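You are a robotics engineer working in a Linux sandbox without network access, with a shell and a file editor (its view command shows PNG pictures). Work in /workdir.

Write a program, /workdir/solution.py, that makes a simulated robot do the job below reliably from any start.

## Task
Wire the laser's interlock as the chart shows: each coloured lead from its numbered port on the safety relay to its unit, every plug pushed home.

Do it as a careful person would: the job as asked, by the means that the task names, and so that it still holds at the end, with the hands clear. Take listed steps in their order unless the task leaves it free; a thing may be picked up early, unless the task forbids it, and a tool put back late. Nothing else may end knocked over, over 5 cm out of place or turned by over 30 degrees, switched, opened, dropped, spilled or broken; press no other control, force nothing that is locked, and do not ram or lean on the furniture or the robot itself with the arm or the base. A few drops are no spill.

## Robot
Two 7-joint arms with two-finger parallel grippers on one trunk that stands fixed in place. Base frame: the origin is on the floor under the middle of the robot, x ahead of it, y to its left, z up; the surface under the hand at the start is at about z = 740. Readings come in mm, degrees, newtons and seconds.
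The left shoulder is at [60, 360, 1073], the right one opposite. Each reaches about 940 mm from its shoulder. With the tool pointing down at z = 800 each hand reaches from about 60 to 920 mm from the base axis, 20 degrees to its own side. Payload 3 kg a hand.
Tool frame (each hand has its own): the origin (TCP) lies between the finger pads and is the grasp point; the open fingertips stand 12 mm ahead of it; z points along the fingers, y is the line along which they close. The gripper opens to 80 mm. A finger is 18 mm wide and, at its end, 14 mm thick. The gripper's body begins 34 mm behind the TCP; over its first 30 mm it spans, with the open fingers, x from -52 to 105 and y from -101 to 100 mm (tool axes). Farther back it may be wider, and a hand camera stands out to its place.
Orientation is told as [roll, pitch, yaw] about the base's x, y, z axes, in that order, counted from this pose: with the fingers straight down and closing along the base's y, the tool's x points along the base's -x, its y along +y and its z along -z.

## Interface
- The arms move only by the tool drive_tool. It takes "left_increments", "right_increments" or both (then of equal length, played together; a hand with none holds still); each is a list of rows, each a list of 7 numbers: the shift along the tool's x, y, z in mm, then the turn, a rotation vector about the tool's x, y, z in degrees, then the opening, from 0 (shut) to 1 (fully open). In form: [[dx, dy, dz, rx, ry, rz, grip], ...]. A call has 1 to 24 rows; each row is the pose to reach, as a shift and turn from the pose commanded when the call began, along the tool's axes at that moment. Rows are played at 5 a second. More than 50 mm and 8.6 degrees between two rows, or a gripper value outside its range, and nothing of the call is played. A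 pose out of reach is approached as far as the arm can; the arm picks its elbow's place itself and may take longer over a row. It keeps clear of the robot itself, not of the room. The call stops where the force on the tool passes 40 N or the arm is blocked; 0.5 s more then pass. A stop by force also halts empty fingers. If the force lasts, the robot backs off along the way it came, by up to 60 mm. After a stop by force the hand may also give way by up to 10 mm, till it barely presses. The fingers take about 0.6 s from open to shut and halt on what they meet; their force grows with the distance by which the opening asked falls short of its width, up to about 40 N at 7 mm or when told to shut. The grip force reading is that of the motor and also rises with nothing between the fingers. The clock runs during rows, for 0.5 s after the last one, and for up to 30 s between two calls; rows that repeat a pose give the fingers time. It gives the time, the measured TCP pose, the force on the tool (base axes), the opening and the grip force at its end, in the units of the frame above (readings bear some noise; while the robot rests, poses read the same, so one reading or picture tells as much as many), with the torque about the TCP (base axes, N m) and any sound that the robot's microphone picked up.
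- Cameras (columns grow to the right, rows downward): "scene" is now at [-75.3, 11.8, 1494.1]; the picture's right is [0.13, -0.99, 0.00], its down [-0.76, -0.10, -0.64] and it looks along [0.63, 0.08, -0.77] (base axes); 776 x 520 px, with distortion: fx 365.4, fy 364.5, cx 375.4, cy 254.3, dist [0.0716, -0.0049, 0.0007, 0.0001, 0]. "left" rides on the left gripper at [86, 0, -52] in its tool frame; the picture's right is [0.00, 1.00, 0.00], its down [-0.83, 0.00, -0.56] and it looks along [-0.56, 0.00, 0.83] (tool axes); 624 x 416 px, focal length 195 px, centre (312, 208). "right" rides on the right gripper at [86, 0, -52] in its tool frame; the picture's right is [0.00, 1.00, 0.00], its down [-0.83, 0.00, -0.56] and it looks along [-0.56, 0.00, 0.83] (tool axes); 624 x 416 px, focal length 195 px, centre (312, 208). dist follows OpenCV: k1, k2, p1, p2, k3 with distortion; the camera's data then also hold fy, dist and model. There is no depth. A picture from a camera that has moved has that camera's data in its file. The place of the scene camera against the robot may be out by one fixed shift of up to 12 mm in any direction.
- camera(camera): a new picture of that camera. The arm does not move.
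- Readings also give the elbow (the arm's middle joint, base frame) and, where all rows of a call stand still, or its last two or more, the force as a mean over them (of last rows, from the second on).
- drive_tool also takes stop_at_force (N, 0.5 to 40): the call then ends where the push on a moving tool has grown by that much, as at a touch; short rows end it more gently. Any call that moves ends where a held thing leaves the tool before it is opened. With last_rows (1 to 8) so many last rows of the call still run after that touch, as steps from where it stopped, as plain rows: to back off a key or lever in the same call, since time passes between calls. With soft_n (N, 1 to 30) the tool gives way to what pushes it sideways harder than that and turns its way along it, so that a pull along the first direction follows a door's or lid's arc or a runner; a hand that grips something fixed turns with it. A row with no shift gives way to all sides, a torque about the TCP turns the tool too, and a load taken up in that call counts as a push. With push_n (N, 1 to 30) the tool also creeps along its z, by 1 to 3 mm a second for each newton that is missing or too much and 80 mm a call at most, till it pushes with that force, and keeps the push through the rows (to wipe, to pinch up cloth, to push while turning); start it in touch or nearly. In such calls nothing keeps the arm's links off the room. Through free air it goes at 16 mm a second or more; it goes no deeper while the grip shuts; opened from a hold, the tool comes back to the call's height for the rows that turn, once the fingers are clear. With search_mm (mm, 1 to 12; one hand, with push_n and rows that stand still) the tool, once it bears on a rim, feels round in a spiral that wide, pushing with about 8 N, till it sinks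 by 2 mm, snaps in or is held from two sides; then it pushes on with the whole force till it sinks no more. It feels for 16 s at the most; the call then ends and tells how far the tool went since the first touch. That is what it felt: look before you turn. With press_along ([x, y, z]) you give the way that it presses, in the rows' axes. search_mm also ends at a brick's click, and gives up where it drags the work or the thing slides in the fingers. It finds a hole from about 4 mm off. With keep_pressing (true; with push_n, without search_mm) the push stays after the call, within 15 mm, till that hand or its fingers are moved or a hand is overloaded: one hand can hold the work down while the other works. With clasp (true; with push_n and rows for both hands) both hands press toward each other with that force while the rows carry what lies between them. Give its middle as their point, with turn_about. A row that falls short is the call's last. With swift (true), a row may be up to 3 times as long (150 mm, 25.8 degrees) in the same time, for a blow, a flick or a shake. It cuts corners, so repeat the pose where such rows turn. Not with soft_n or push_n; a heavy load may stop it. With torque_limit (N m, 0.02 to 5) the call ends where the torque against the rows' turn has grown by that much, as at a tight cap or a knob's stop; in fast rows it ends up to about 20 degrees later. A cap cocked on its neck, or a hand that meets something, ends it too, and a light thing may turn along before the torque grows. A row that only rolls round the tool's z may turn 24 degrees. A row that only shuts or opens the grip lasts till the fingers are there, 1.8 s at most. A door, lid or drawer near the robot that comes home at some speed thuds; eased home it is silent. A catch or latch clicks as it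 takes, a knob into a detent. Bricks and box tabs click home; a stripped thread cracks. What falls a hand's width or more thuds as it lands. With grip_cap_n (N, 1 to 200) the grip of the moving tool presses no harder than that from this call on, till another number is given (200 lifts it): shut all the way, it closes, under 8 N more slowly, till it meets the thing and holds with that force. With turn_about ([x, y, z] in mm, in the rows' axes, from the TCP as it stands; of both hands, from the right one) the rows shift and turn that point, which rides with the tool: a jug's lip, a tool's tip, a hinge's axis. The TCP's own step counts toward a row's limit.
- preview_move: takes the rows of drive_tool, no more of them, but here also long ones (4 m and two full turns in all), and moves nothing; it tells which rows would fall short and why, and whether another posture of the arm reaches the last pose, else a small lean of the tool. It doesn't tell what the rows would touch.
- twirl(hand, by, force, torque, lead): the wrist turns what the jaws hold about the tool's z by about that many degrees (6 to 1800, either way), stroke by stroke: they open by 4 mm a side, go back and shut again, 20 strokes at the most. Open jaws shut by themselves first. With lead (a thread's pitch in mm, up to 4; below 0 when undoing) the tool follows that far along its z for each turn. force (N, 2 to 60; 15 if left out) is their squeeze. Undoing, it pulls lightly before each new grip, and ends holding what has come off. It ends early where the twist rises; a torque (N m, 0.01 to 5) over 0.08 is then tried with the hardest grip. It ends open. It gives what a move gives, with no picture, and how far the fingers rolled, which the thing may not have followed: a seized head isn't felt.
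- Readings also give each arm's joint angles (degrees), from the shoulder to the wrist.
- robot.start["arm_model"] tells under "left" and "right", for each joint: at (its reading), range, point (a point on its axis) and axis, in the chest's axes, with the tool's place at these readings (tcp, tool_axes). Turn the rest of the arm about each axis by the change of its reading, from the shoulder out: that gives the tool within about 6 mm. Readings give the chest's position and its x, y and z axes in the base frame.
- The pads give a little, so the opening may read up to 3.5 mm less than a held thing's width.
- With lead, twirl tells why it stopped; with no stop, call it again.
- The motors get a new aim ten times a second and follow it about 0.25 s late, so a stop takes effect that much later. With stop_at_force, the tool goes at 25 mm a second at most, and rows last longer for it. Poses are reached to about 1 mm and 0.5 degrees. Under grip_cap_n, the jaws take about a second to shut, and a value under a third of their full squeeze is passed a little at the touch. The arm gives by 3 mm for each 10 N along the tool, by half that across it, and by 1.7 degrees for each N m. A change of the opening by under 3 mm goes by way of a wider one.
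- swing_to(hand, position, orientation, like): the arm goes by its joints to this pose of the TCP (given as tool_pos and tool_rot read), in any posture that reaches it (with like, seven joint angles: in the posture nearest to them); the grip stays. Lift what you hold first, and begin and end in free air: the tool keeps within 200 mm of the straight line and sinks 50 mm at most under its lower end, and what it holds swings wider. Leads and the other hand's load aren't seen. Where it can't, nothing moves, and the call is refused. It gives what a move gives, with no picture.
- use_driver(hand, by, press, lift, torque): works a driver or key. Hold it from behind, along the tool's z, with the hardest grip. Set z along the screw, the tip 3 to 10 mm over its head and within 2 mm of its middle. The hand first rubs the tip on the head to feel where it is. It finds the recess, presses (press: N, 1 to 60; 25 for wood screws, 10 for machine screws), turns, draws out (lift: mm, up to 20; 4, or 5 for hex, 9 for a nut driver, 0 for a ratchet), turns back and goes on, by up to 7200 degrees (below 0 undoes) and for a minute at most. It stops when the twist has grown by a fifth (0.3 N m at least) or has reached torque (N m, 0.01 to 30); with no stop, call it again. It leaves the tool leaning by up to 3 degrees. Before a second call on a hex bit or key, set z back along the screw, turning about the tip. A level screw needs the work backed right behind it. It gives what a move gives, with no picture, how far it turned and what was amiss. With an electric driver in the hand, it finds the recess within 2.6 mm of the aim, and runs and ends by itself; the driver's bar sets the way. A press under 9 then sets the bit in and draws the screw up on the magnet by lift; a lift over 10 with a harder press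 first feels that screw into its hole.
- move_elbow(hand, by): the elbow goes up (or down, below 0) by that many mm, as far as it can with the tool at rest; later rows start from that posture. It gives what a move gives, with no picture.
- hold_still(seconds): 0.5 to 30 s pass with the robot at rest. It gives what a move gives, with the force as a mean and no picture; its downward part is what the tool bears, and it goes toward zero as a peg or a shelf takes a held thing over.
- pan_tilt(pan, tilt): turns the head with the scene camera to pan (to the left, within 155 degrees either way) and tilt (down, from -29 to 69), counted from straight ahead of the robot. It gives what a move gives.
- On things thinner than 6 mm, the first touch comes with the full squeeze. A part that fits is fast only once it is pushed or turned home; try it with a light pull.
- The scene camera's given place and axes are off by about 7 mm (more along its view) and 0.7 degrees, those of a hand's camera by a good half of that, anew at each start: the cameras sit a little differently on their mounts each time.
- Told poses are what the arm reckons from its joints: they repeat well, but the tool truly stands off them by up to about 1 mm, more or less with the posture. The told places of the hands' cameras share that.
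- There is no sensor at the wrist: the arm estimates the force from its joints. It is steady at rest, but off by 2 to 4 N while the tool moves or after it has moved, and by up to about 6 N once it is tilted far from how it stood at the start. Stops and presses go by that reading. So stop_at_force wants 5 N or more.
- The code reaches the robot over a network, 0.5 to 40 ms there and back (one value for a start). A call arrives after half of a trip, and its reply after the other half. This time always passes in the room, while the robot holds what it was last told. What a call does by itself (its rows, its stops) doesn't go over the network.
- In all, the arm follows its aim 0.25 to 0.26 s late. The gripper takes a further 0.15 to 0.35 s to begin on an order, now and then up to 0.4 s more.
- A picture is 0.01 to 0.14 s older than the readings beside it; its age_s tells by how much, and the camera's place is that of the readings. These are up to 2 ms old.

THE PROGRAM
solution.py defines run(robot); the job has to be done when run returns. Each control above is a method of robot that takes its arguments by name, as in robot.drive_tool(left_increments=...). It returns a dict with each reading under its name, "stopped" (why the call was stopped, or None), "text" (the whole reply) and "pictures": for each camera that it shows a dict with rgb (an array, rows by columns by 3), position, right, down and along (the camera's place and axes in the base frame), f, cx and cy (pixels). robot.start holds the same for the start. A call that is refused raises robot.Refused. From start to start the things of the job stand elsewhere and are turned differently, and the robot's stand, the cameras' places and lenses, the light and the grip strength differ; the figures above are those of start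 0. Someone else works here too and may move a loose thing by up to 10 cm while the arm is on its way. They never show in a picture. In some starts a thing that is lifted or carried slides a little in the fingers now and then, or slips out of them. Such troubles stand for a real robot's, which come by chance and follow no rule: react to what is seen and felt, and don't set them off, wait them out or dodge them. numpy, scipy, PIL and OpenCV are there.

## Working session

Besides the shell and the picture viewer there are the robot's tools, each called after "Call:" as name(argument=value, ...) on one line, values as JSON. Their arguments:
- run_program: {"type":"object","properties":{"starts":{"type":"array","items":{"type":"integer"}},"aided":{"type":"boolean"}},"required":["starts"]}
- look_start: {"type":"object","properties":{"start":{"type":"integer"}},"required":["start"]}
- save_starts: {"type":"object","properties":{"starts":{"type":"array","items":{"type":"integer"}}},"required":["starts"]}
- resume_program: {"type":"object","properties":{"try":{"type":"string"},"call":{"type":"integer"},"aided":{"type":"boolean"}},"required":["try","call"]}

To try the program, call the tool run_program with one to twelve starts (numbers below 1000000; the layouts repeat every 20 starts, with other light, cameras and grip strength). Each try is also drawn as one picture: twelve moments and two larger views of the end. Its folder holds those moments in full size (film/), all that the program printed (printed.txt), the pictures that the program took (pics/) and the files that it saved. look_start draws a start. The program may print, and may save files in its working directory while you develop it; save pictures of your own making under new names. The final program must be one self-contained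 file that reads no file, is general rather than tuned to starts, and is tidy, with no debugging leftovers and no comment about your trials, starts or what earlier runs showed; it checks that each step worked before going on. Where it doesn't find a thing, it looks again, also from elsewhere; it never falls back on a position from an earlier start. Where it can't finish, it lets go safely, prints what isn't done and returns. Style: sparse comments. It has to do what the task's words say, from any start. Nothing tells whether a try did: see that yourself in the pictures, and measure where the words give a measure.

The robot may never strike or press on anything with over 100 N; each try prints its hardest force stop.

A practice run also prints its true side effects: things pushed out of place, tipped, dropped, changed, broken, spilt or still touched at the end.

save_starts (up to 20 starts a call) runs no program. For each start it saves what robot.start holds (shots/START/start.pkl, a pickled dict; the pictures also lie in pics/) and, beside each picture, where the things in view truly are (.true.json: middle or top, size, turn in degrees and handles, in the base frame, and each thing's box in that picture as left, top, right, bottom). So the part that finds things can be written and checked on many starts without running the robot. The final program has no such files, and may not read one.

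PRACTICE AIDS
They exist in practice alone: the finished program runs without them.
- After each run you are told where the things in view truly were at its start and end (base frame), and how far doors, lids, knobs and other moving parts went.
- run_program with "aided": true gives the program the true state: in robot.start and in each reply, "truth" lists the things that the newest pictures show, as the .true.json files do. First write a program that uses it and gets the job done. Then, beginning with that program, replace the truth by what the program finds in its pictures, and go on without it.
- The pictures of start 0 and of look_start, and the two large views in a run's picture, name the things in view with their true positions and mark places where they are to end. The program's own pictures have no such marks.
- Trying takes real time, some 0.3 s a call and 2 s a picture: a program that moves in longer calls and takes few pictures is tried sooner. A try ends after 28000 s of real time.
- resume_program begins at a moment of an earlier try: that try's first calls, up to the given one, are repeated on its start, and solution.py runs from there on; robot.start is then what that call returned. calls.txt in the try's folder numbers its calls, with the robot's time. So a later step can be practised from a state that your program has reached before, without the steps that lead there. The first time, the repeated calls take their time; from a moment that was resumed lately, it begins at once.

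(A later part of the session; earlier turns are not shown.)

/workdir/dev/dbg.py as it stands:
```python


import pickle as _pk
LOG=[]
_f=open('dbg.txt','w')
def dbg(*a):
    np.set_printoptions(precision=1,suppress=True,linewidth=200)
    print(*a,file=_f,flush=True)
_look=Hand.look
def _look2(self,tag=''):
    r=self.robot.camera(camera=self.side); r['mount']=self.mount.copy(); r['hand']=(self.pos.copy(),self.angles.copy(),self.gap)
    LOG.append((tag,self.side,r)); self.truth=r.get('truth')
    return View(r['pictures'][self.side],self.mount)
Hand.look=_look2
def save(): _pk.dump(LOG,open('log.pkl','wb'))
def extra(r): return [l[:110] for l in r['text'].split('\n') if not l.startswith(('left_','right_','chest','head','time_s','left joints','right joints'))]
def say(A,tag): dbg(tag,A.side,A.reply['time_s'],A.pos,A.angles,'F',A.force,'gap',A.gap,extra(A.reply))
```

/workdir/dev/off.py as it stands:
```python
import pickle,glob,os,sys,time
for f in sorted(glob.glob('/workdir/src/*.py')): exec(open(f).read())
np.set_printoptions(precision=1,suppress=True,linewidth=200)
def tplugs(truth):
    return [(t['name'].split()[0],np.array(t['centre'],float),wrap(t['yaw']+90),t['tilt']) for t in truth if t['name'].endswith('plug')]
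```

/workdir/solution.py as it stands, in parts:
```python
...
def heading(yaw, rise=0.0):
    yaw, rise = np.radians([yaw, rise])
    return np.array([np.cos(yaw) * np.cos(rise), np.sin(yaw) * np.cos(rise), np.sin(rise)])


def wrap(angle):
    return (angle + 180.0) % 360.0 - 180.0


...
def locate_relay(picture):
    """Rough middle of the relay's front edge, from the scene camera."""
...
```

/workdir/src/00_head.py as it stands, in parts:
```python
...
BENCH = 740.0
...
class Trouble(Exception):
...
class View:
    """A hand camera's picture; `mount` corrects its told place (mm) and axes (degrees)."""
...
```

View /workdir/tmp/a.png

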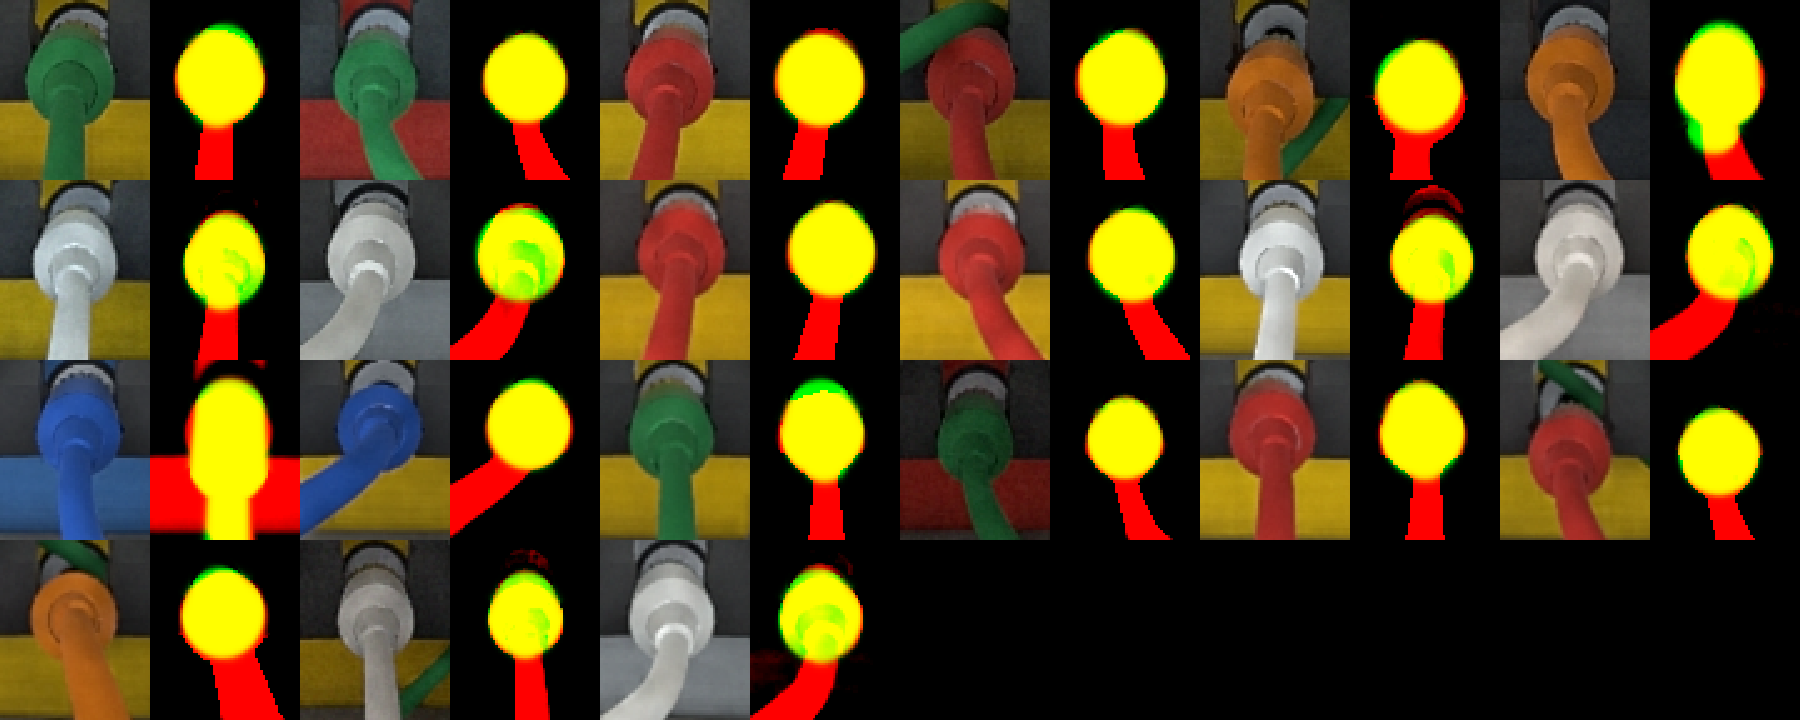

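```bash
cd /workdir && cat > src/10_hand.py <<'E'


def interpolate(start, stations, step):
    """Poses along straight lines through stations, each a place and a roll-pitch-yaw."""
    poses, (pos, angles) = [], (np.asarray(part, float) for part in start)
    for goal, turn in stations:
        goal, turn = np.asarray(goal, float), np.asarray(turn, float)
        count = int(max(np.linalg.norm(goal - pos) / step, np.linalg.norm(turn - angles) / 7.0)) + 1
        for share in np.arange(1, count + 1) / count:
            poses.append((pos + share * (goal - pos), orientation(*(angles + share * (turn - angles)))))
        pos, angles = goal, turn
    return poses


class Arm:
    """Kinematics for batches of postures, to foresee which one gets through a route best."""

    def __init__(self, start, side):
        model, chest = start["arm_model"][side], np.array(start["chest axes"], float)
        self.points = start["chest position"] + model["point"] @ chest
        self.axes = model["axis"] @ chest / np.linalg.norm(model["axis"], axis=1, keepdims=True)
        self.tcp = start["chest position"] + model["tcp"] @ chest
        self.tool = (model["tool_axes"] @ chest).T
        self.zero = np.array(model["at"], float)
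        self.low, self.high = np.array(model["range"], float).T
        self.low[3] = max(self.low[3], STRAIGHT_ELBOW)
        self.seeds = np.random.default_rng(0).uniform([-70, -30, -80, 60, -90, 20, -150], [90, 60, 80, 150, 90, 130, 70], (48, 7))

    def chain(self, joints):
        turns = Rotation.from_rotvec((self.axes * np.radians(joints - self.zero)[..., None]).reshape(-1, 3))
        turns = turns.as_matrix().reshape(-1, 7, 3, 3)
        rot, shift, axes, points = np.tile(np.eye(3), (len(joints), 1, 1)), 0.0, [], []
        for k, point in enumerate(self.points):
            axes.append(rot @ self.axes[k])
            points.append(rot @ point + shift)
            rot = rot @ turns[:, k]
            shift = points[-1] - rot @ point
        axes, points, pos = np.stack(axes, 1), np.stack(points, 1), rot @ self.tcp + shift
        return pos, rot @ self.tool, np.dstack([np.cross(axes, pos[:, None] - points) / 1000, axes]), points[:, 3]

    def track(self, joints, pos, rot, rounds):
        for _ in range(rounds):
            now, turned, jacobian, elbow = self.chain(joints)
            error = np.c_[(pos - now) / 1000, Rotation.from_matrix(rot @ turned.transpose(0, 2, 1)).as_rotvec()]
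            weights = np.linalg.solve(jacobian.transpose(0, 2, 1) @ jacobian + 1e-4 * np.eye(6), error[..., None])
            change = np.degrees(jacobian @ weights)[..., 0]
            change /= np.maximum(abs(change).max(1, keepdims=True) / 25.0, 1.0)
            joints = np.clip(joints + change, self.low, self.high)
        return joints, np.linalg.norm(error * [1000, 1000, 1000, 200, 200, 200], axis=1), elbow

    def strain(self, joints, poses):
        """For each posture, how badly the arm would fare along the poses; inf where it would fall short."""
        room, lowest, jump, miss, travel = 99.0, 9999.0, 0.0, 0.0, 0.0
        for pos, rot in poses:
            after, error, elbow = self.track(joints, pos, rot, 3)
            room = np.minimum(room, np.minimum(after - self.low, self.high - after).min(1))
            lowest, miss = np.minimum(lowest, elbow[:, 2]), np.maximum(miss, error)
            jump, travel = np.maximum(jump, abs(after - joints).max(1)), travel + abs(after - joints).sum(1)
            joints = after
        cost = (np.maximum(24 - room, 0) / 8) ** 2 + (np.maximum(BENCH + 260 - lowest, 0) / 50) ** 2
        cost += (np.maximum(jump - 15, 0) / 12) ** 2 + travel / len(poses) / 15
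        return np.where((miss < 4) & (room > 3), cost, np.inf)

    def best_posture(self, stations):
        joints, error, _ = self.track(self.seeds, np.asarray(stations[0][0], float), orientation(*stations[0][1]), 22)
        if error.min() > 2:
            return np.inf, None
        joints = joints[error < 2]
        cost = self.strain(joints, interpolate(stations[0], stations, 50.0)) + np.sum(abs(joints[:, :3]) > 100, 1)
        return cost.min(), joints[cost.argmin()]

    def stretch(self, pos, angles):
        """How far the wrist would be from the shoulder."""
        axis = orientation(*angles)[:, 2]
        line = pos - 207.0 * axis - self.points[0]
        along = line @ axis
        return np.hypot(along, np.linalg.norm(line - along * axis) - 88.0)


class Hand:
    def __init__(self, robot, side):
        self.robot, self.side = robot, side
        self.arm = Arm(robot.start, side)
        self.rest = (np.array([400.0, 600.0 if side == "left" else -600.0, BENCH + 310]), (0, 0, 0))
        self.mount = np.zeros(6)
        self.opening = 80.0
        self.read(robot.start)

    def read(self, reply):
        self.reply = reply
        self.angles = np.array(reply[self.side + "_tool_rot"], float)
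        self.pos = np.array(reply[self.side + "_tool_pos"], float)
        self.rot = orientation(*self.angles)
        self.force = np.array(reply[self.side + "_contact_force"], float)
        self.gap = reply[self.side + "_finger_gap"]
        self.joints = np.array(reply[self.side + "_joint angles"], float)

    def play(self, poses, **options):
        """Plays up to 24 poses and returns why they were stopped, or None."""
        rows = [[*((pos - self.pos) @ self.rot), *Rotation.from_matrix(self.rot.T @ rot).as_rotvec(degrees=True),
                 self.opening / 80.0] for pos, rot in poses]
        self.read(self.robot.drive_tool(**{self.side + "_increments": np.array(rows).tolist()}, **options))
        return self.reply["stopped"]

    def follow(self, stations, step=40.0, pause=0, **options):
        poses = interpolate((self.pos, self.angles), stations, step)
        poses += poses[-1:] * pause
        for first in range(0, len(poses), 24):
            part = poses[first:first + 24]
            stopped = self.play(part, **options)
            turn = Rotation.from_matrix(self.rot.T @ part[-1][1]).magnitude()
            if stopped or np.linalg.norm(self.pos - part[-1][0]) > 6 or turn > np.radians(2.5):
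                raise Trouble(f"the {self.side} hand did not get through: {stopped or 'it fell short'}")

    def move(self, pos, angles=None, **options):
        self.follow([(pos, self.angles if angles is None else angles)], **options)

    def feel(self, pos, angles, step, force):
        """Moves gently toward a pose; tells whether it met something."""
        return bool(self.play(interpolate((self.pos, self.angles), [(pos, angles)], step)[:24], stop_at_force=force))

    def set_fingers(self, opening):
        self.opening = opening
        self.play([(self.pos, self.rot)] * 4)

    def look(self):
        return View(self.robot.camera(camera=self.side)["pictures"][self.side], self.mount)

    def begin(self, stations):
        """Goes to the first station, in free air, with a posture that suits the stations after it."""
        kept = self.arm.strain(self.joints[None], interpolate((self.pos, self.angles), stations, 50.0))[0]
        cost, joints = self.arm.best_posture(stations) if kept > 2.5 else (np.inf, None)
        if cost < kept - 1.0:
            try:
                self.read(self.robot.swing_to(hand=self.side, position=list(map(float, stations[0][0])),
                                              orientation=list(map(float, stations[0][1])), like=joints.tolist()))
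            except self.robot.Refused:
                pass
        if np.linalg.norm(self.pos - stations[0][0]) > 3 or abs(self.angles - stations[0][1]).max() > 2:
            self.move(*stations[0], step=44.0)

    def rise(self):
        if self.pos[2] < SAFE_HEIGHT - 10:
            self.move([*self.pos[:2], SAFE_HEIGHT])

    def park(self):
        self.rise()
        self.begin([self.rest])
E
python3 - <<'E'
s=open('/workdir/src/00_head.py').read()
s=s.replace("UP = np","SAFE_HEIGHT = BENCH + 210\nSTRAIGHT_ELBOW = 27.0\nUP = np")
open('/workdir/src/00_head.py','w').write(s)
E
cat > dev/t_arm.py <<'E'
exec(open('dev/off.py').read())
st=pickle.load(open('shots/0/start.pkl','rb'))
T=(0,-25,0)
for side in ('left','right'):
  A=Arm(st,side)
  for xf,y3 in ((646,144),(795,290),(645,-5)):
    for y0,y1 in ((-420,-37),(310,0),(-110,-360),(170,265),(-100,-170)):
        g=np.array([xf-150,y3+y0,756]);s=np.array([xf-21,y3+y1,789])
        S=[([xf-250,g[1],1000],(0,0,0)),([xf-100,g[1],870],(0,0,0)),(g+[0,0,60],T),(g,T),([xf-100,g[1]+100,1180],T),([xf-100,s[1]+100,1180],T),([xf-180,s[1]+100,950],T),(s,T),([xf-20,s[1],900],(0,0,0))]
        t=time.time();c,q=A.best_posture(S);print(side,xf,y3,y0,y1,round(c,1),None if q is None else q.round(),round(max(A.stretch(np.array(p),a) for p,a in S)),round(time.time()-t,2))
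E
python3 dev/t_arm.py
```

```text
left 646 144 -420 -37 2.8 [69. 35. -9. 79.  6. 66. 59.] 712 0.06
left 646 144 310 0 5.9 [ 46. -58. -60. 156. -51.  72.  24.] 519 0.06
left 646 144 -110 -360 inf [  1. -11.  43. 139.  10.  49.  37.] 720 0.05
left 646 144 170 265 4.8 [-108.   65.  119.  156.  -55.   78.   51.] 481 0.05
left 646 144 -100 -170 1.6 [-43. -58.  76. 136.  58.  76.   1.] 598 0.05
left 795 290 -420 -37 3.3 [42. 28.  4. 89. -2. 62. 46.] 714 0.06
left 795 290 310 0 1.5 [ -8.   4. -18. 125.   2.  51. -27.] 631 0.06
left 795 290 -110 -360 inf [  7.  -0.  13. 130.   0.  50.  20.] 747 0.05
left 795 290 170 265 1.6 [ -5.  -4.  -6. 134.  -1.  50. -11.] 654 0.05
left 795 290 -100 -170 1.4 [ 29.  -1. -10. 131.  -0.  50.  19.] 667 0.05
left 645 -5 -420 -37 inf None 834 0.01
left 645 -5 310 0 2.5 [-54. -64.  61. 156.  54.  77. -33.] 585 0.06
left 645 -5 -110 -360 inf [ -0.  18.  59. 116. -19.  56.  68.] 832 0.05
left 645 -5 170 265 3.7 [-46. -69.  69. 148.  61.  83. -16.] 487 0.05
left 645 -5 -100 -170 1.5 [ 54.   9.   0. 119.  -0.  53.  54.] 691 0.05
right 646 144 -420 -37 2.3 [-52. -66.  63. 155.  56.  79. -30.] 666 0.05
right 646 144 310 0 inf None 952 0.01
right 646 144 -110 -360 1.9 [-46. -50.  85. 126.  54.  72.  13.] 613 0.05
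right 646 144 170 265 inf [ 37.  52.  46.  64. -35.  78.  78.] 913 0.05
right 646 144 -100 -170 1.6 [-47. -49.  86. 124.  53.  71.  14.] 620 0.05
right 795 290 -420 -37 inf [  7.   3.  18. 126.  -1.  51.  26.] 858 0.05
right 795 290 310 0 inf None 1141 0.01
right 795 290 -110 -360 inf [ 21.  42.  39.  76. -27.  71.  61.] 805 0.05
right 795 290 170 265 inf None 1103 0.01
right 795 290 -100 -170 inf [ 22.  44.  39.  73. -28.  72.  62.] 812 0.05
right 645 -5 -420 -37 4.4 [-121.   74.  116.  155.  -60.   85.   36.] 561 0.05
right 645 -5 310 0 inf [ 34.  50.  47.  68. -35.  76.  79.] 824 0.05
right 645 -5 -110 -360 3.4 [-43. -63.  71. 143.  59.  79.  -8.] 517 0.05
right 645 -5 170 265 inf [  7.  28.  57. 106. -27.  61.  75.] 786 0.05
right 645 -5 -100 -170 1.8 [-43. -62.  72. 142.  59.  78.  -7.] 522 0.05
```

```bash
cd /workdir && python3 - <<'E'
s=open('/workdir/src/10_hand.py').read()
s=s.replace('''        room, lowest, jump, miss, travel = 99.0, 9999.0, 0.0, 0.0, 0.0
''','''        room, cramp, jump, miss, travel = 99.0, 0.0, 0.0, 0.0, 0.0
''')
s=s.replace('''            lowest, miss = np.minimum(lowest, elbow[:, 2]), np.maximum(miss, error)
''','''            inward = 260 - elbow[:, 1] * np.sign(self.points[0, 1])
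            cramp, miss = np.maximum(cramp, np.maximum(BENCH + 260 - elbow[:, 2], inward)), np.maximum(miss, error)
''')
s=s.replace("(np.maximum(BENCH + 260 - lowest, 0) / 50) ** 2","(cramp / 50) ** 2")
open('/workdir/src/10_hand.py','w').write(s)
E
cat > dev/exp5.py <<'E'
def tplugs(truth,c):
    return [(np.array(t['centre'],float),wrap(t['yaw']+90),t['tilt']) for t in truth if t['name']==c+' plug']
def run(robot):
  try:
    H=[Hand(robot,'left'),Hand(robot,'right')]
    for h in H: h.park(); say(h,'park')
    r=robot.camera(camera='scene'); xf,y3=locate_relay(r['pictures']['scene']); xf-=15; T=(0,-25,0)
    def other(c,A):
        r=robot.camera(camera='scene'); LOG.append(('lay','scene',r))
        P=[p for p in tplugs(r['truth'],c) if np.linalg.norm(p[0]-A.pos)>30]
        return (round(xf-P[0][0][0]),round(side*(P[0][0][1]-ys)),round(P[0][0][2]),round(side*P[0][1]),P[0][2]) if P else None
    for A,c,side,ys in ((H[1],'white',1,y3-560),(H[0],'orange',-1,y3+470)):
        p,a,_=min(tplugs(r['truth'],c),key=lambda p:side*p[0][1])
        g=p-5*heading(a); g[2]=756
        S=[([xf-250,g[1],1000],(0,0,0)),(g+[0,0,60],(0,-25,a)),(g,(0,-25,a)),([xf-100,ys+side*100,1180],T),([xf-250,ys+side*100,980],T),([xf-42,ys,789],T)]
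        A.begin(S); dbg(A.joints,A.reply['time_s']); A.opening=26
        A.follow([S[1],(g+[0,0,15],(0,-25,a))]); A.feel(g,(0,-25,a),3,8); A.set_fingers(0); say(A,'grip')
        for d0,lat,back,lat2,z2 in [(100,100,0,100,950),(100,100,100,100,980),(100,100,160,100,980),(100,100,100,160,980),(100,100,100,30,980),(70,60,130,120,1000),(70,140,130,140,1000),(70,100,60,100,1050)]:
            A.follow([([xf-100,A.pos[1],850],T),([xf-d0,ys+side*lat,1180],T)],step=30,pause=4); h=other(c,A)
            A.follow([([xf-d0,ys+side*lat,1135],T),([xf-d0-back,ys+side*lat2,z2],T)],step=22); m=other(c,A)
            A.follow([([xf-100,ys,830],T),([xf-42,ys,789],T)],step=25); e=other(c,A)
            dbg(c,(d0,lat,back,lat2,z2),'hang',h,'mid',m,'end',e,A.joints.round())
        A.move([xf-120,ys,789]); A.move([xf-120,ys,757],step=8); A.set_fingers(28); A.move(A.pos+[0,0,60]); A.park()
  except Trouble as e: dbg(e)
  finally: save()
E
cat src/*.py dev/dbg.py dev/exp5.py > solution.py
```

```text
(no output)
```

Call:
run_program(starts=[8,11,2], aided=true)

```text
start 8: the program ran to its end; ended at 219 s after 119 calls; force stops 0; side effects: none; picture: runs/010_start8/film.png
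truly, at the start (base frame, mm): green lead middle [476.0, -194.0, 743.0]; green plug middle [564.0, -99.0, 747.0], turned -70.0 degrees; green plug middle [602.0, -217.0, 747.0], turned -72.0 degrees; red lead middle [497.0, 178.0, 743.0]; red plug middle [617.0, 223.0, 747.0], turned -97.0 degrees; red plug middle [602.0, 104.0, 747.0], turned -97.0 degrees; orange lead middle [519.0, 332.0, 743.0]; orange plug middle [621.0, 410.0, 747.0], turned -81.0 degrees; orange plug middle [640.0, 291.0, 747.0], turned -81.0 degrees; white lead middle [491.0, -358.0, 743.0]; white plug middle [600.0, -289.0, 747.0], turned -86.0 degrees; white plug middle [609.0, -409.0, 747.0], turned -86.0 degrees; blue lead middle [529.0, -53.0, 743.0]; blue plug middle [644.0, 4.0, 747.0], turned -92.0 degrees; blue plug middle [641.0, -116.0, 747.0], turned -91.0 degrees; wiring chart middle [944.0, 7.0, 873.0], turned -94.0 degrees
truly, at the end (base frame, mm): green lead middle [476.0, -194.0, 743.0]; green plug middle [564.0, -99.0, 747.0], turned -70.0 degrees; green plug middle [602.0, -217.0, 747.0], turned -72.0 degrees; red lead middle [497.0, 178.0, 743.0]; red plug middle [617.0, 223.0, 747.0], turned -97.0 degrees; red plug middle [602.0, 104.0, 747.0], turned -97.0 degrees; orange lead middle [421.0, 522.0, 670.0]; orange plug middle [564.0, 515.0, 747.0], turned 101.0 degrees; orange plug middle [407.0, 523.0, 484.0], turned 173.0 degrees; white lead middle [438.0, -481.0, 743.0]; white plug middle [523.0, -374.0, 747.0], turned -59.0 degrees; white plug middle [566.0, -516.0, 748.0], turned -80.0 degrees; blue lead middle [529.0, -53.0, 743.0]; blue plug middle [644.0, 4.0, 747.0], turned -92.0 degrees; blue plug middle [641.0, -116.0, 747.0], turned -91.0 degrees

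start 11: the program ran to its end; ended at 211 s after 119 calls; force stops 0; side effects: none; picture: runs/010_start11/film.png
truly, at the start (base frame, mm): green lead middle [424.0, -22.0, 742.0]; green plug middle [542.0, 30.0, 747.0], turned -93.0 degrees; green plug middle [531.0, -92.0, 748.0], turned -95.0 degrees; red lead middle [475.0, 161.0, 743.0]; red plug middle [587.0, 223.0, 747.0], turned -89.0 degrees; red plug middle [590.0, 103.0, 747.0], turned -89.0 degrees; orange lead middle [443.0, 316.0, 743.0]; orange plug middle [544.0, 396.0, 747.0], turned -79.0 degrees; orange plug middle [566.0, 278.0, 747.0], turned -79.0 degrees; white lead middle [487.0, -328.0, 743.0]; white plug middle [599.0, -267.0, 747.0], turned -90.0 degrees; white plug middle [600.0, -387.0, 747.0], turned -90.0 degrees; blue lead middle [525.0, -45.0, 743.0]; blue plug middle [632.0, 27.0, 747.0], turned -83.0 degrees; blue plug middle [644.0, -93.0, 747.0], turned -84.0 degrees
truly, at the end (base frame, mm): green lead middle [424.0, -22.0, 742.0]; green plug middle [542.0, 30.0, 747.0], turned -93.0 degrees; green plug middle [531.0, -92.0, 748.0], turned -95.0 degrees; red lead middle [475.0, 161.0, 743.0]; red plug middle [587.0, 223.0, 747.0], turned -89.0 degrees; red plug middle [590.0, 103.0, 747.0], turned -89.0 degrees; orange lead middle [466.0, 491.0, 744.0]; orange plug middle [598.0, 531.0, 748.0], turned -98.0 degrees; orange plug middle [545.0, 379.0, 747.0], turned -122.0 degrees; white lead middle [468.0, -468.0, 744.0]; white plug middle [551.0, -365.0, 747.0], turned -63.0 degrees; white plug middle [599.0, -503.0, 748.0], turned -82.0 degrees; blue lead middle [525.0, -45.0, 743.0]; blue plug middle [632.0, 27.0, 747.0], turned -83.0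 degrees; blue plug middle [644.0, -93.0, 747.0], turned -84.0 degrees

start 2: the program ran to its end; ended at 42 s after 22 calls; force stops 0; side effects: il white lead b is still touched; picture: runs/010_start2/film.png
truly, at the start (base frame, mm): green lead middle [334.0, 28.0, 744.0]; green plug middle [454.0, 73.0, 747.0], turned -97.0 degrees; green plug middle [439.0, -45.0, 747.0], turned -97.0 degrees; red lead middle [409.0, 237.0, 743.0]; red plug middle [510.0, 316.0, 747.0], turned -80.0 degrees; red plug middle [531.0, 198.0, 747.0], turned -80.0 degrees; orange lead middle [430.0, 504.0, 743.0]; orange plug middle [558.0, 504.0, 747.0], turned -118.0 degrees; orange plug middle [502.0, 398.0, 747.0], turned -118.0 degrees; white lead middle [332.0, -272.0, 743.0]; white plug middle [427.0, -186.0, 747.0], turned -76.0 degrees; white plug middle [457.0, -302.0, 747.0], turned -76.0 degrees; blue lead middle [403.0, 89.0, 743.0]; blue plug middle [514.0, 154.0, 747.0], turned -88.0 degrees; blue plug middle [519.0, 34.0, 747.0], turned -88.0 degrees
truly, at the end (base frame, mm): green lead middle [334.0, 28.0, 744.0]; green plug middle [454.0, 73.0, 747.0], turned -97.0 degrees; green plug middle [439.0, -45.0, 747.0], turned -97.0 degrees; red lead middle [409.0, 237.0, 743.0]; red plug middle [510.0, 316.0, 747.0], turned -80.0 degrees; red plug middle [531.0, 198.0, 747.0], turned -80.0 degrees; orange lead middle [430.0, 504.0, 743.0]; orange plug middle [558.0, 504.0, 747.0], turned -118.0 degrees; orange plug middle [502.0, 398.0, 747.0], turned -118.0 degrees; white lead middle [310.0, -316.0, 864.0]; white plug middle [434.0, -292.0, 750.0], turned 61.0 degrees; white plug middle [377.0, -317.0, 999.0], turned -90.0 degrees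; blue lead middle [403.0, 89.0, 743.0]; blue plug middle [514.0, 154.0, 747.0], turned -88.0 degrees; blue plug middle [519.0, 34.0, 747.0], turned -88.0 degrees
```

```bash
cd /workdir; cat runs/010_start*/dbg.txt | cut -c1-260
```

```text
park left 2.2 [ 399.3  599.5 1050.3] [-0.2 -0.1 -0.1] F [ 1.1 -0.8  1.2] gap 80.0 []
park right 4.7 [ 398.9 -600.4 1049.6] [ 0.2 -0.1  0.2] F [-1.3  1.9 -0.4] gap 80.0 []
[-107.6   60.5  110.4  145.5  -57.1   76.7   39.6] 9.3
grip right 14.7 [ 595.  -386.7  755.9] [  0.1 -25.2   0.3] F [-1.6 -0.3 -1.1] gap 13.6 []
white (100, 100, 0, 100, 950) hang (200, 127, 809, 167, 7) mid (143, 148, 748, 27, 85) end (136, 143, 747, 26, 90) [ -80.   73.   65.  114. -103.   40.   42.]
white (100, 100, 100, 100, 980) hang (163, 112, 803, 168, 7) mid (186, 148, 749, 129, 86) end (176, 146, 747, 42, 90) [ -80.   73.   65.  114. -103.   40.   42.]
white (100, 100, 160, 100, 980) hang (169, 130, 805, 166, 9) mid (201, 161, 749, 151, 86) end (192, 158, 747, 49, 90) [ -81.   75.   66.  115. -104.   42.   41.]
white (100, 100, 100, 160, 980) hang (169, 89, 802, 171, 4) mid (195, 157, 749, 146, 85) end (179, 158, 747, 44, 90) [ -80.   73.   65.  115. -103.   40.   42.]
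white (100, 100, 100, 30, 980) hang (170, 80, 804, 172, 4) mid (186, 126, 748, 89, 87) end (175, 128, 747, 40, 90) [ -81.   76.   66.  115. -105.   42.   41.]
white (70, 60, 130, 120, 1000) hang (140, 36, 803, 173, 4) mid (169, 110, 750, 136, 79) end (150, 124, 747, 29, 90) [ -81.   75.   66.  115. -104.   42.   41.]
white (70, 140, 130, 140, 1000) hang (135, 147, 803, 169, 6) mid (174, 163, 750, 155, 80) end (166, 156, 747, 39, 90) [ -81.   75.   66.  115. -104.   42.   41.]
white (70, 100, 60, 100, 1050) hang (142, 87, 803, 172, 4) mid (165, 149, 757, 143, 62) end (162, 135, 747, 32, 90) [ -80.   74.   65.  114. -103.   41.   42.]
[-107.8   62.6  110.   145.3  -58.4   78.2   39. ] 110.4
grip left 115.8 [539.4 394.6 755.4] [  0.4 -25.   11. ] F [0.1 0.7 0.9] gap 13.6 []
orange (100, 100, 0, 100, 950) hang (229, 105, 810, 170, 6) mid (309, 95, 630, 131, 2) end (321, 65, 597, 87, 3) [ -82.   75.   66.  113. -102.   41.   37.]
orange (100, 100, 100, 100, 980) hang (264, 97, 818, 173, 13) mid (303, 116, 608, 160, 7) end (332, 65, 598, 90, 8) [ -82.   76.   66.  113. -102.   41.   37.]
orange (100, 100, 160, 100, 980) hang (229, 93, 808, 173, 5) mid (283, 108, 750, 138, 82) end (226, 151, 747, 63, 90) [ -84.   78.   68.  113. -104.   43.   36.]
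orange (100, 100, 100, 160, 980) hang (171, 84, 801, 173, 4) mid (162, 97, 747, 150, 90) end (132, 115, 747, 20, 90) [ -83.   77.   66.  113. -103.   42.   37.]
orange (100, 100, 100, 30, 980) hang (125, 139, 807, 161, 14) mid (217, 104, 749, 81, 85) end (206, 122, 747, 53, 90) [ -84.   80.   68.  113. -104.   45.   36.]
orange (70, 60, 130, 120, 1000) hang (139, 78, 802, 167, 6) mid (199, 150, 751, 97, 77) end (185, 150, 747, 46, 90) [ -84.   80.   68.  114. -105.   45.   36.]
orange (70, 140, 130, 140, 1000) hang (147, 157, 803, 168, 6) mid (209, 197, 750, 114, 79) end (198, 188, 747, 57, 90) [ -84.   80.   68.  113. -105.   45.   36.]
orange (70, 100, 60, 100, 1050) hang (167, 176, 816, 162, 16) mid (174, 162, 755, 159, 65) end (168, 150, 747, 40, 90) [ -84.   79.   68.  114. -104.   45.   36.]
park left 2.0 [ 399.8  600.1 1050.3] [-0.1 -0.1 -0.1] F [-0.3  0.9 -1. ] gap 79.9 []
park right 4.9 [ 398.9 -599.7 1049.4] [0.2 0.  0.1] F [ 0.4  0.6 -0.8] gap 79.9 []
[ 12.6 -42.1  -1.7 167.6  -1.9  54.5  12.5] 6.9
grip right 13.8 [ 452.2 -303.7  756.6] [  0.1 -25.   13.6] F [ 0.2 -1.2  0.7] gap 13.7 []
white (100, 100, 0, 100, 950) hang (119, 74, 805, 168, 14) mid (110, 88, 747, -21, 90) end (96, 90, 747, -3, 90) [-120.  -46.  124.  136.  115.   30.  -88.]
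white (100, 100, 100, 100, 980) hang (149, 98, 801, 164, 8) mid (181, 143, 748, -179, 88) end (171, 143, 747, 40, 90) [-114.  -53.  119.  136.  116.   37.  -84.]
the right hand did not get through: it fell short
park left 3.3 [ 400.8  599.6 1050.2] [0.  0.1 0. ] F [-1.2  0.8 -0.4] gap 79.9 []
park right 6.3 [ 400.9 -600.  1050.5] [0.  0.  0.1] F [-0.4 -0.8 -0.2] gap 79.9 []
[-115.    66.5  113.4  150.4  -58.7   80.4   37.7] 12.2
grip right 17.7 [ 604.4 -409.1  755.7] [ -0.1 -25.2   4.1] F [-0.2  1.8  0.7] gap 13.8 []
white (100, 100, 0, 100, 950) hang (239, 79, 816, 174, 7) mid (269, 110, 606, 132, 3) end (272, 46, 566, 86, 5) [ -88.   77.   68.  120. -107.   44.   40.]
white (100, 100, 100, 100, 980) hang (248, 86, 816, 174, 8) mid (243, 156, 750, 66, 78) end (230, 160, 747, 64, 90) [ -88.   78.   68.  120. -107.   44.   40.]
white (100, 100, 160, 100, 980) hang (150, 90, 803, 168, 8) mid (204, 97, 747, 172, 90) end (193, 134, 747, 47, 90) [-68.  50.  44. 119. -92.  16.  47.]
white (100, 100, 100, 160, 980) hang (168, 111, 801, 161, 6) mid (210, 170, 749, 134, 84) end (190, 171, 747, 50, 90) [-61.  46.  37. 119. -86.  10.  46.]
white (100, 100, 100, 30, 980) hang (171, 84, 800, 164, 4) mid (200, 137, 748, 54, 89) end (192, 135, 747, 48, 90) [-62.  46.  38. 118. -88.  11.  47.]
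white (70, 60, 130, 120, 1000) hang (109, 32, 802, 161, 10) mid (149, 97, 749, 143, 82) end (127, 110, 747, 16, 90) [-51.  42.  26. 120. -78.   3.  43.]
white (70, 140, 130, 140, 1000) hang (125, 137, 801, 159, 7) mid (155, 159, 749, 162, 82) end (148, 151, 747, 31, 90) [-41.  38.  16. 122. -62.  -3.  32.]
white (70, 100, 60, 100, 1050) hang (140, 109, 800, 159, 5) mid (161, 153, 756, 146, 63) end (157, 140, 747, 34, 90) [-36.  37.  12. 124. -50.  -5.  23.]
[-114.8   66.8  113.2  150.3  -58.7   80.4   37.4] 117.0
grip left 122.8 [616.3 409.4 756.3] [ -0.1 -25.3   9.1] F [-1.2  0.9  0.6] gap 13.8 []
orange (100, 100, 0, 100, 950) hang (221, 97, 808, 168, 4) mid (137, 141, 747, 9, 90) end (121, 142, 747, 20, 90) [ -86.   73.   66.  120. -105.   40.   41.]
orange (100, 100, 100, 100, 980) hang (223, 94, 808, 171, 4) mid (279, 117, 603, 163, 6) end (268, 41, 567, 89, 7) [ -87.   74.   66.  120. -106.   41.   41.]
orange (100, 100, 160, 100, 980) hang (232, 97, 810, 164, 7) mid (367, 49, 607, 168, 6) end (281, 9, 567, 88, 11) [-64.  48.  40. 119. -88.  13.  46.]
orange (100, 100, 100, 160, 980) hang (233, 96, 807, 164, 7) mid (271, 183, 604, 159, 8) end (285, 60, 571, 84, 2) [-50.  41.  25. 120. -76.   3.  42.]
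orange (100, 100, 100, 30, 980) hang (230, 98, 808, 161, 5) mid (270, 18, 600, 158, 5) end (269, 28, 568, 94, 8) [-46.  40.  21. 120. -72.   0.  40.]
orange (70, 60, 130, 120, 1000) hang (234, 59, 817, 163, 12) mid (271, 147, 624, 155, 9) end (283, 39, 568, 86, 3) [-36.  37.  13. 125. -45.  -5.  18.]
orange (70, 140, 130, 140, 1000) hang (231, 134, 813, 163, 11) mid (270, 151, 621, 155, 7) end (283, 39, 568, 84, 4) [-33.  36.  11. 128. -29.  -7.   5.]
orange (70, 100, 60, 100, 1050) hang (225, 95, 813, 162, 10) mid (280, 105, 679, 157, 6) end (278, 32, 567, 88, 4) [-33.  36.  13. 128. -22.  -7.  -1.]
```

```bash
cd /workdir && for r in runs/010_start*; do echo $r; ls -l --time-style=full-iso $r/dbg.txt $r/log.pkl $r/film.png | awk '{print $7,$9}'; ls -l --time-style=full-iso $r/pics | awk '{print $7,$9}' | sed -n '2p;10p;20p;$p'; done; head -30 runs/010_start11/calls.txt | cut -c1-150
```

```text
runs/010_start11
13:42:32.879858396 runs/010_start11/dbg.txt
00:00:00.000000000 runs/010_start11/film.png
13:42:44.099858869 runs/010_start11/log.pkl
00:00:00.000000000 000_left.json
00:00:00.000000000 011_scene.json
00:00:00.000000000 021_scene.json
00:00:00.000000000 118_scene.png
runs/010_start2
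13:36:53.740616708 runs/010_start2/dbg.txt
00:00:00.000000000 runs/010_start2/film.png
13:36:53.743991411 runs/010_start2/log.pkl
00:00:00.000000000 000_left.json
00:00:00.000000000 011_scene.json
00:00:00.000000000 021_scene.json
00:00:00.000000000 023_scene.png
runs/010_start8
13:42:42.191858788 runs/010_start8/dbg.txt
00:00:00.000000000 runs/010_start8/film.png
13:43:04.851859744 runs/010_start8/log.pkl
00:00:00.000000000 000_left.json
00:00:00.000000000 012_scene.json
00:00:00.000000000 022_scene.json
00:00:00.000000000 119_scene.png
1 2.2 s drive_tool
2 4.7 s drive_tool
3 4.7 s camera
4 9.3 s swing_to
5 11.4 s drive_tool
6 13.1 s drive_tool
7 14.7 s drive_tool
8 19.2 s drive_tool
9 19.2 s camera
10 22.2 s drive_tool
11 22.2 s camera
12 24.7 s drive_tool
13 24.8 s camera
14 29.1 s drive_tool
15 29.1 s camera
16 32.1 s drive_tool
17 32.1 s camera
18 35.0 s drive_tool
19 35.1 s camera
20 39.4 s drive_tool
21 39.4 s camera
22 42.8 s drive_tool
23 42.8 s camera
24 45.9 s drive_tool
25 46.0 s camera
26 50.3 s drive_tool
27 50.3 s camera
28 53.3 s drive_tool
29 53.3 s camera
30 56.4 s drive_tool
```

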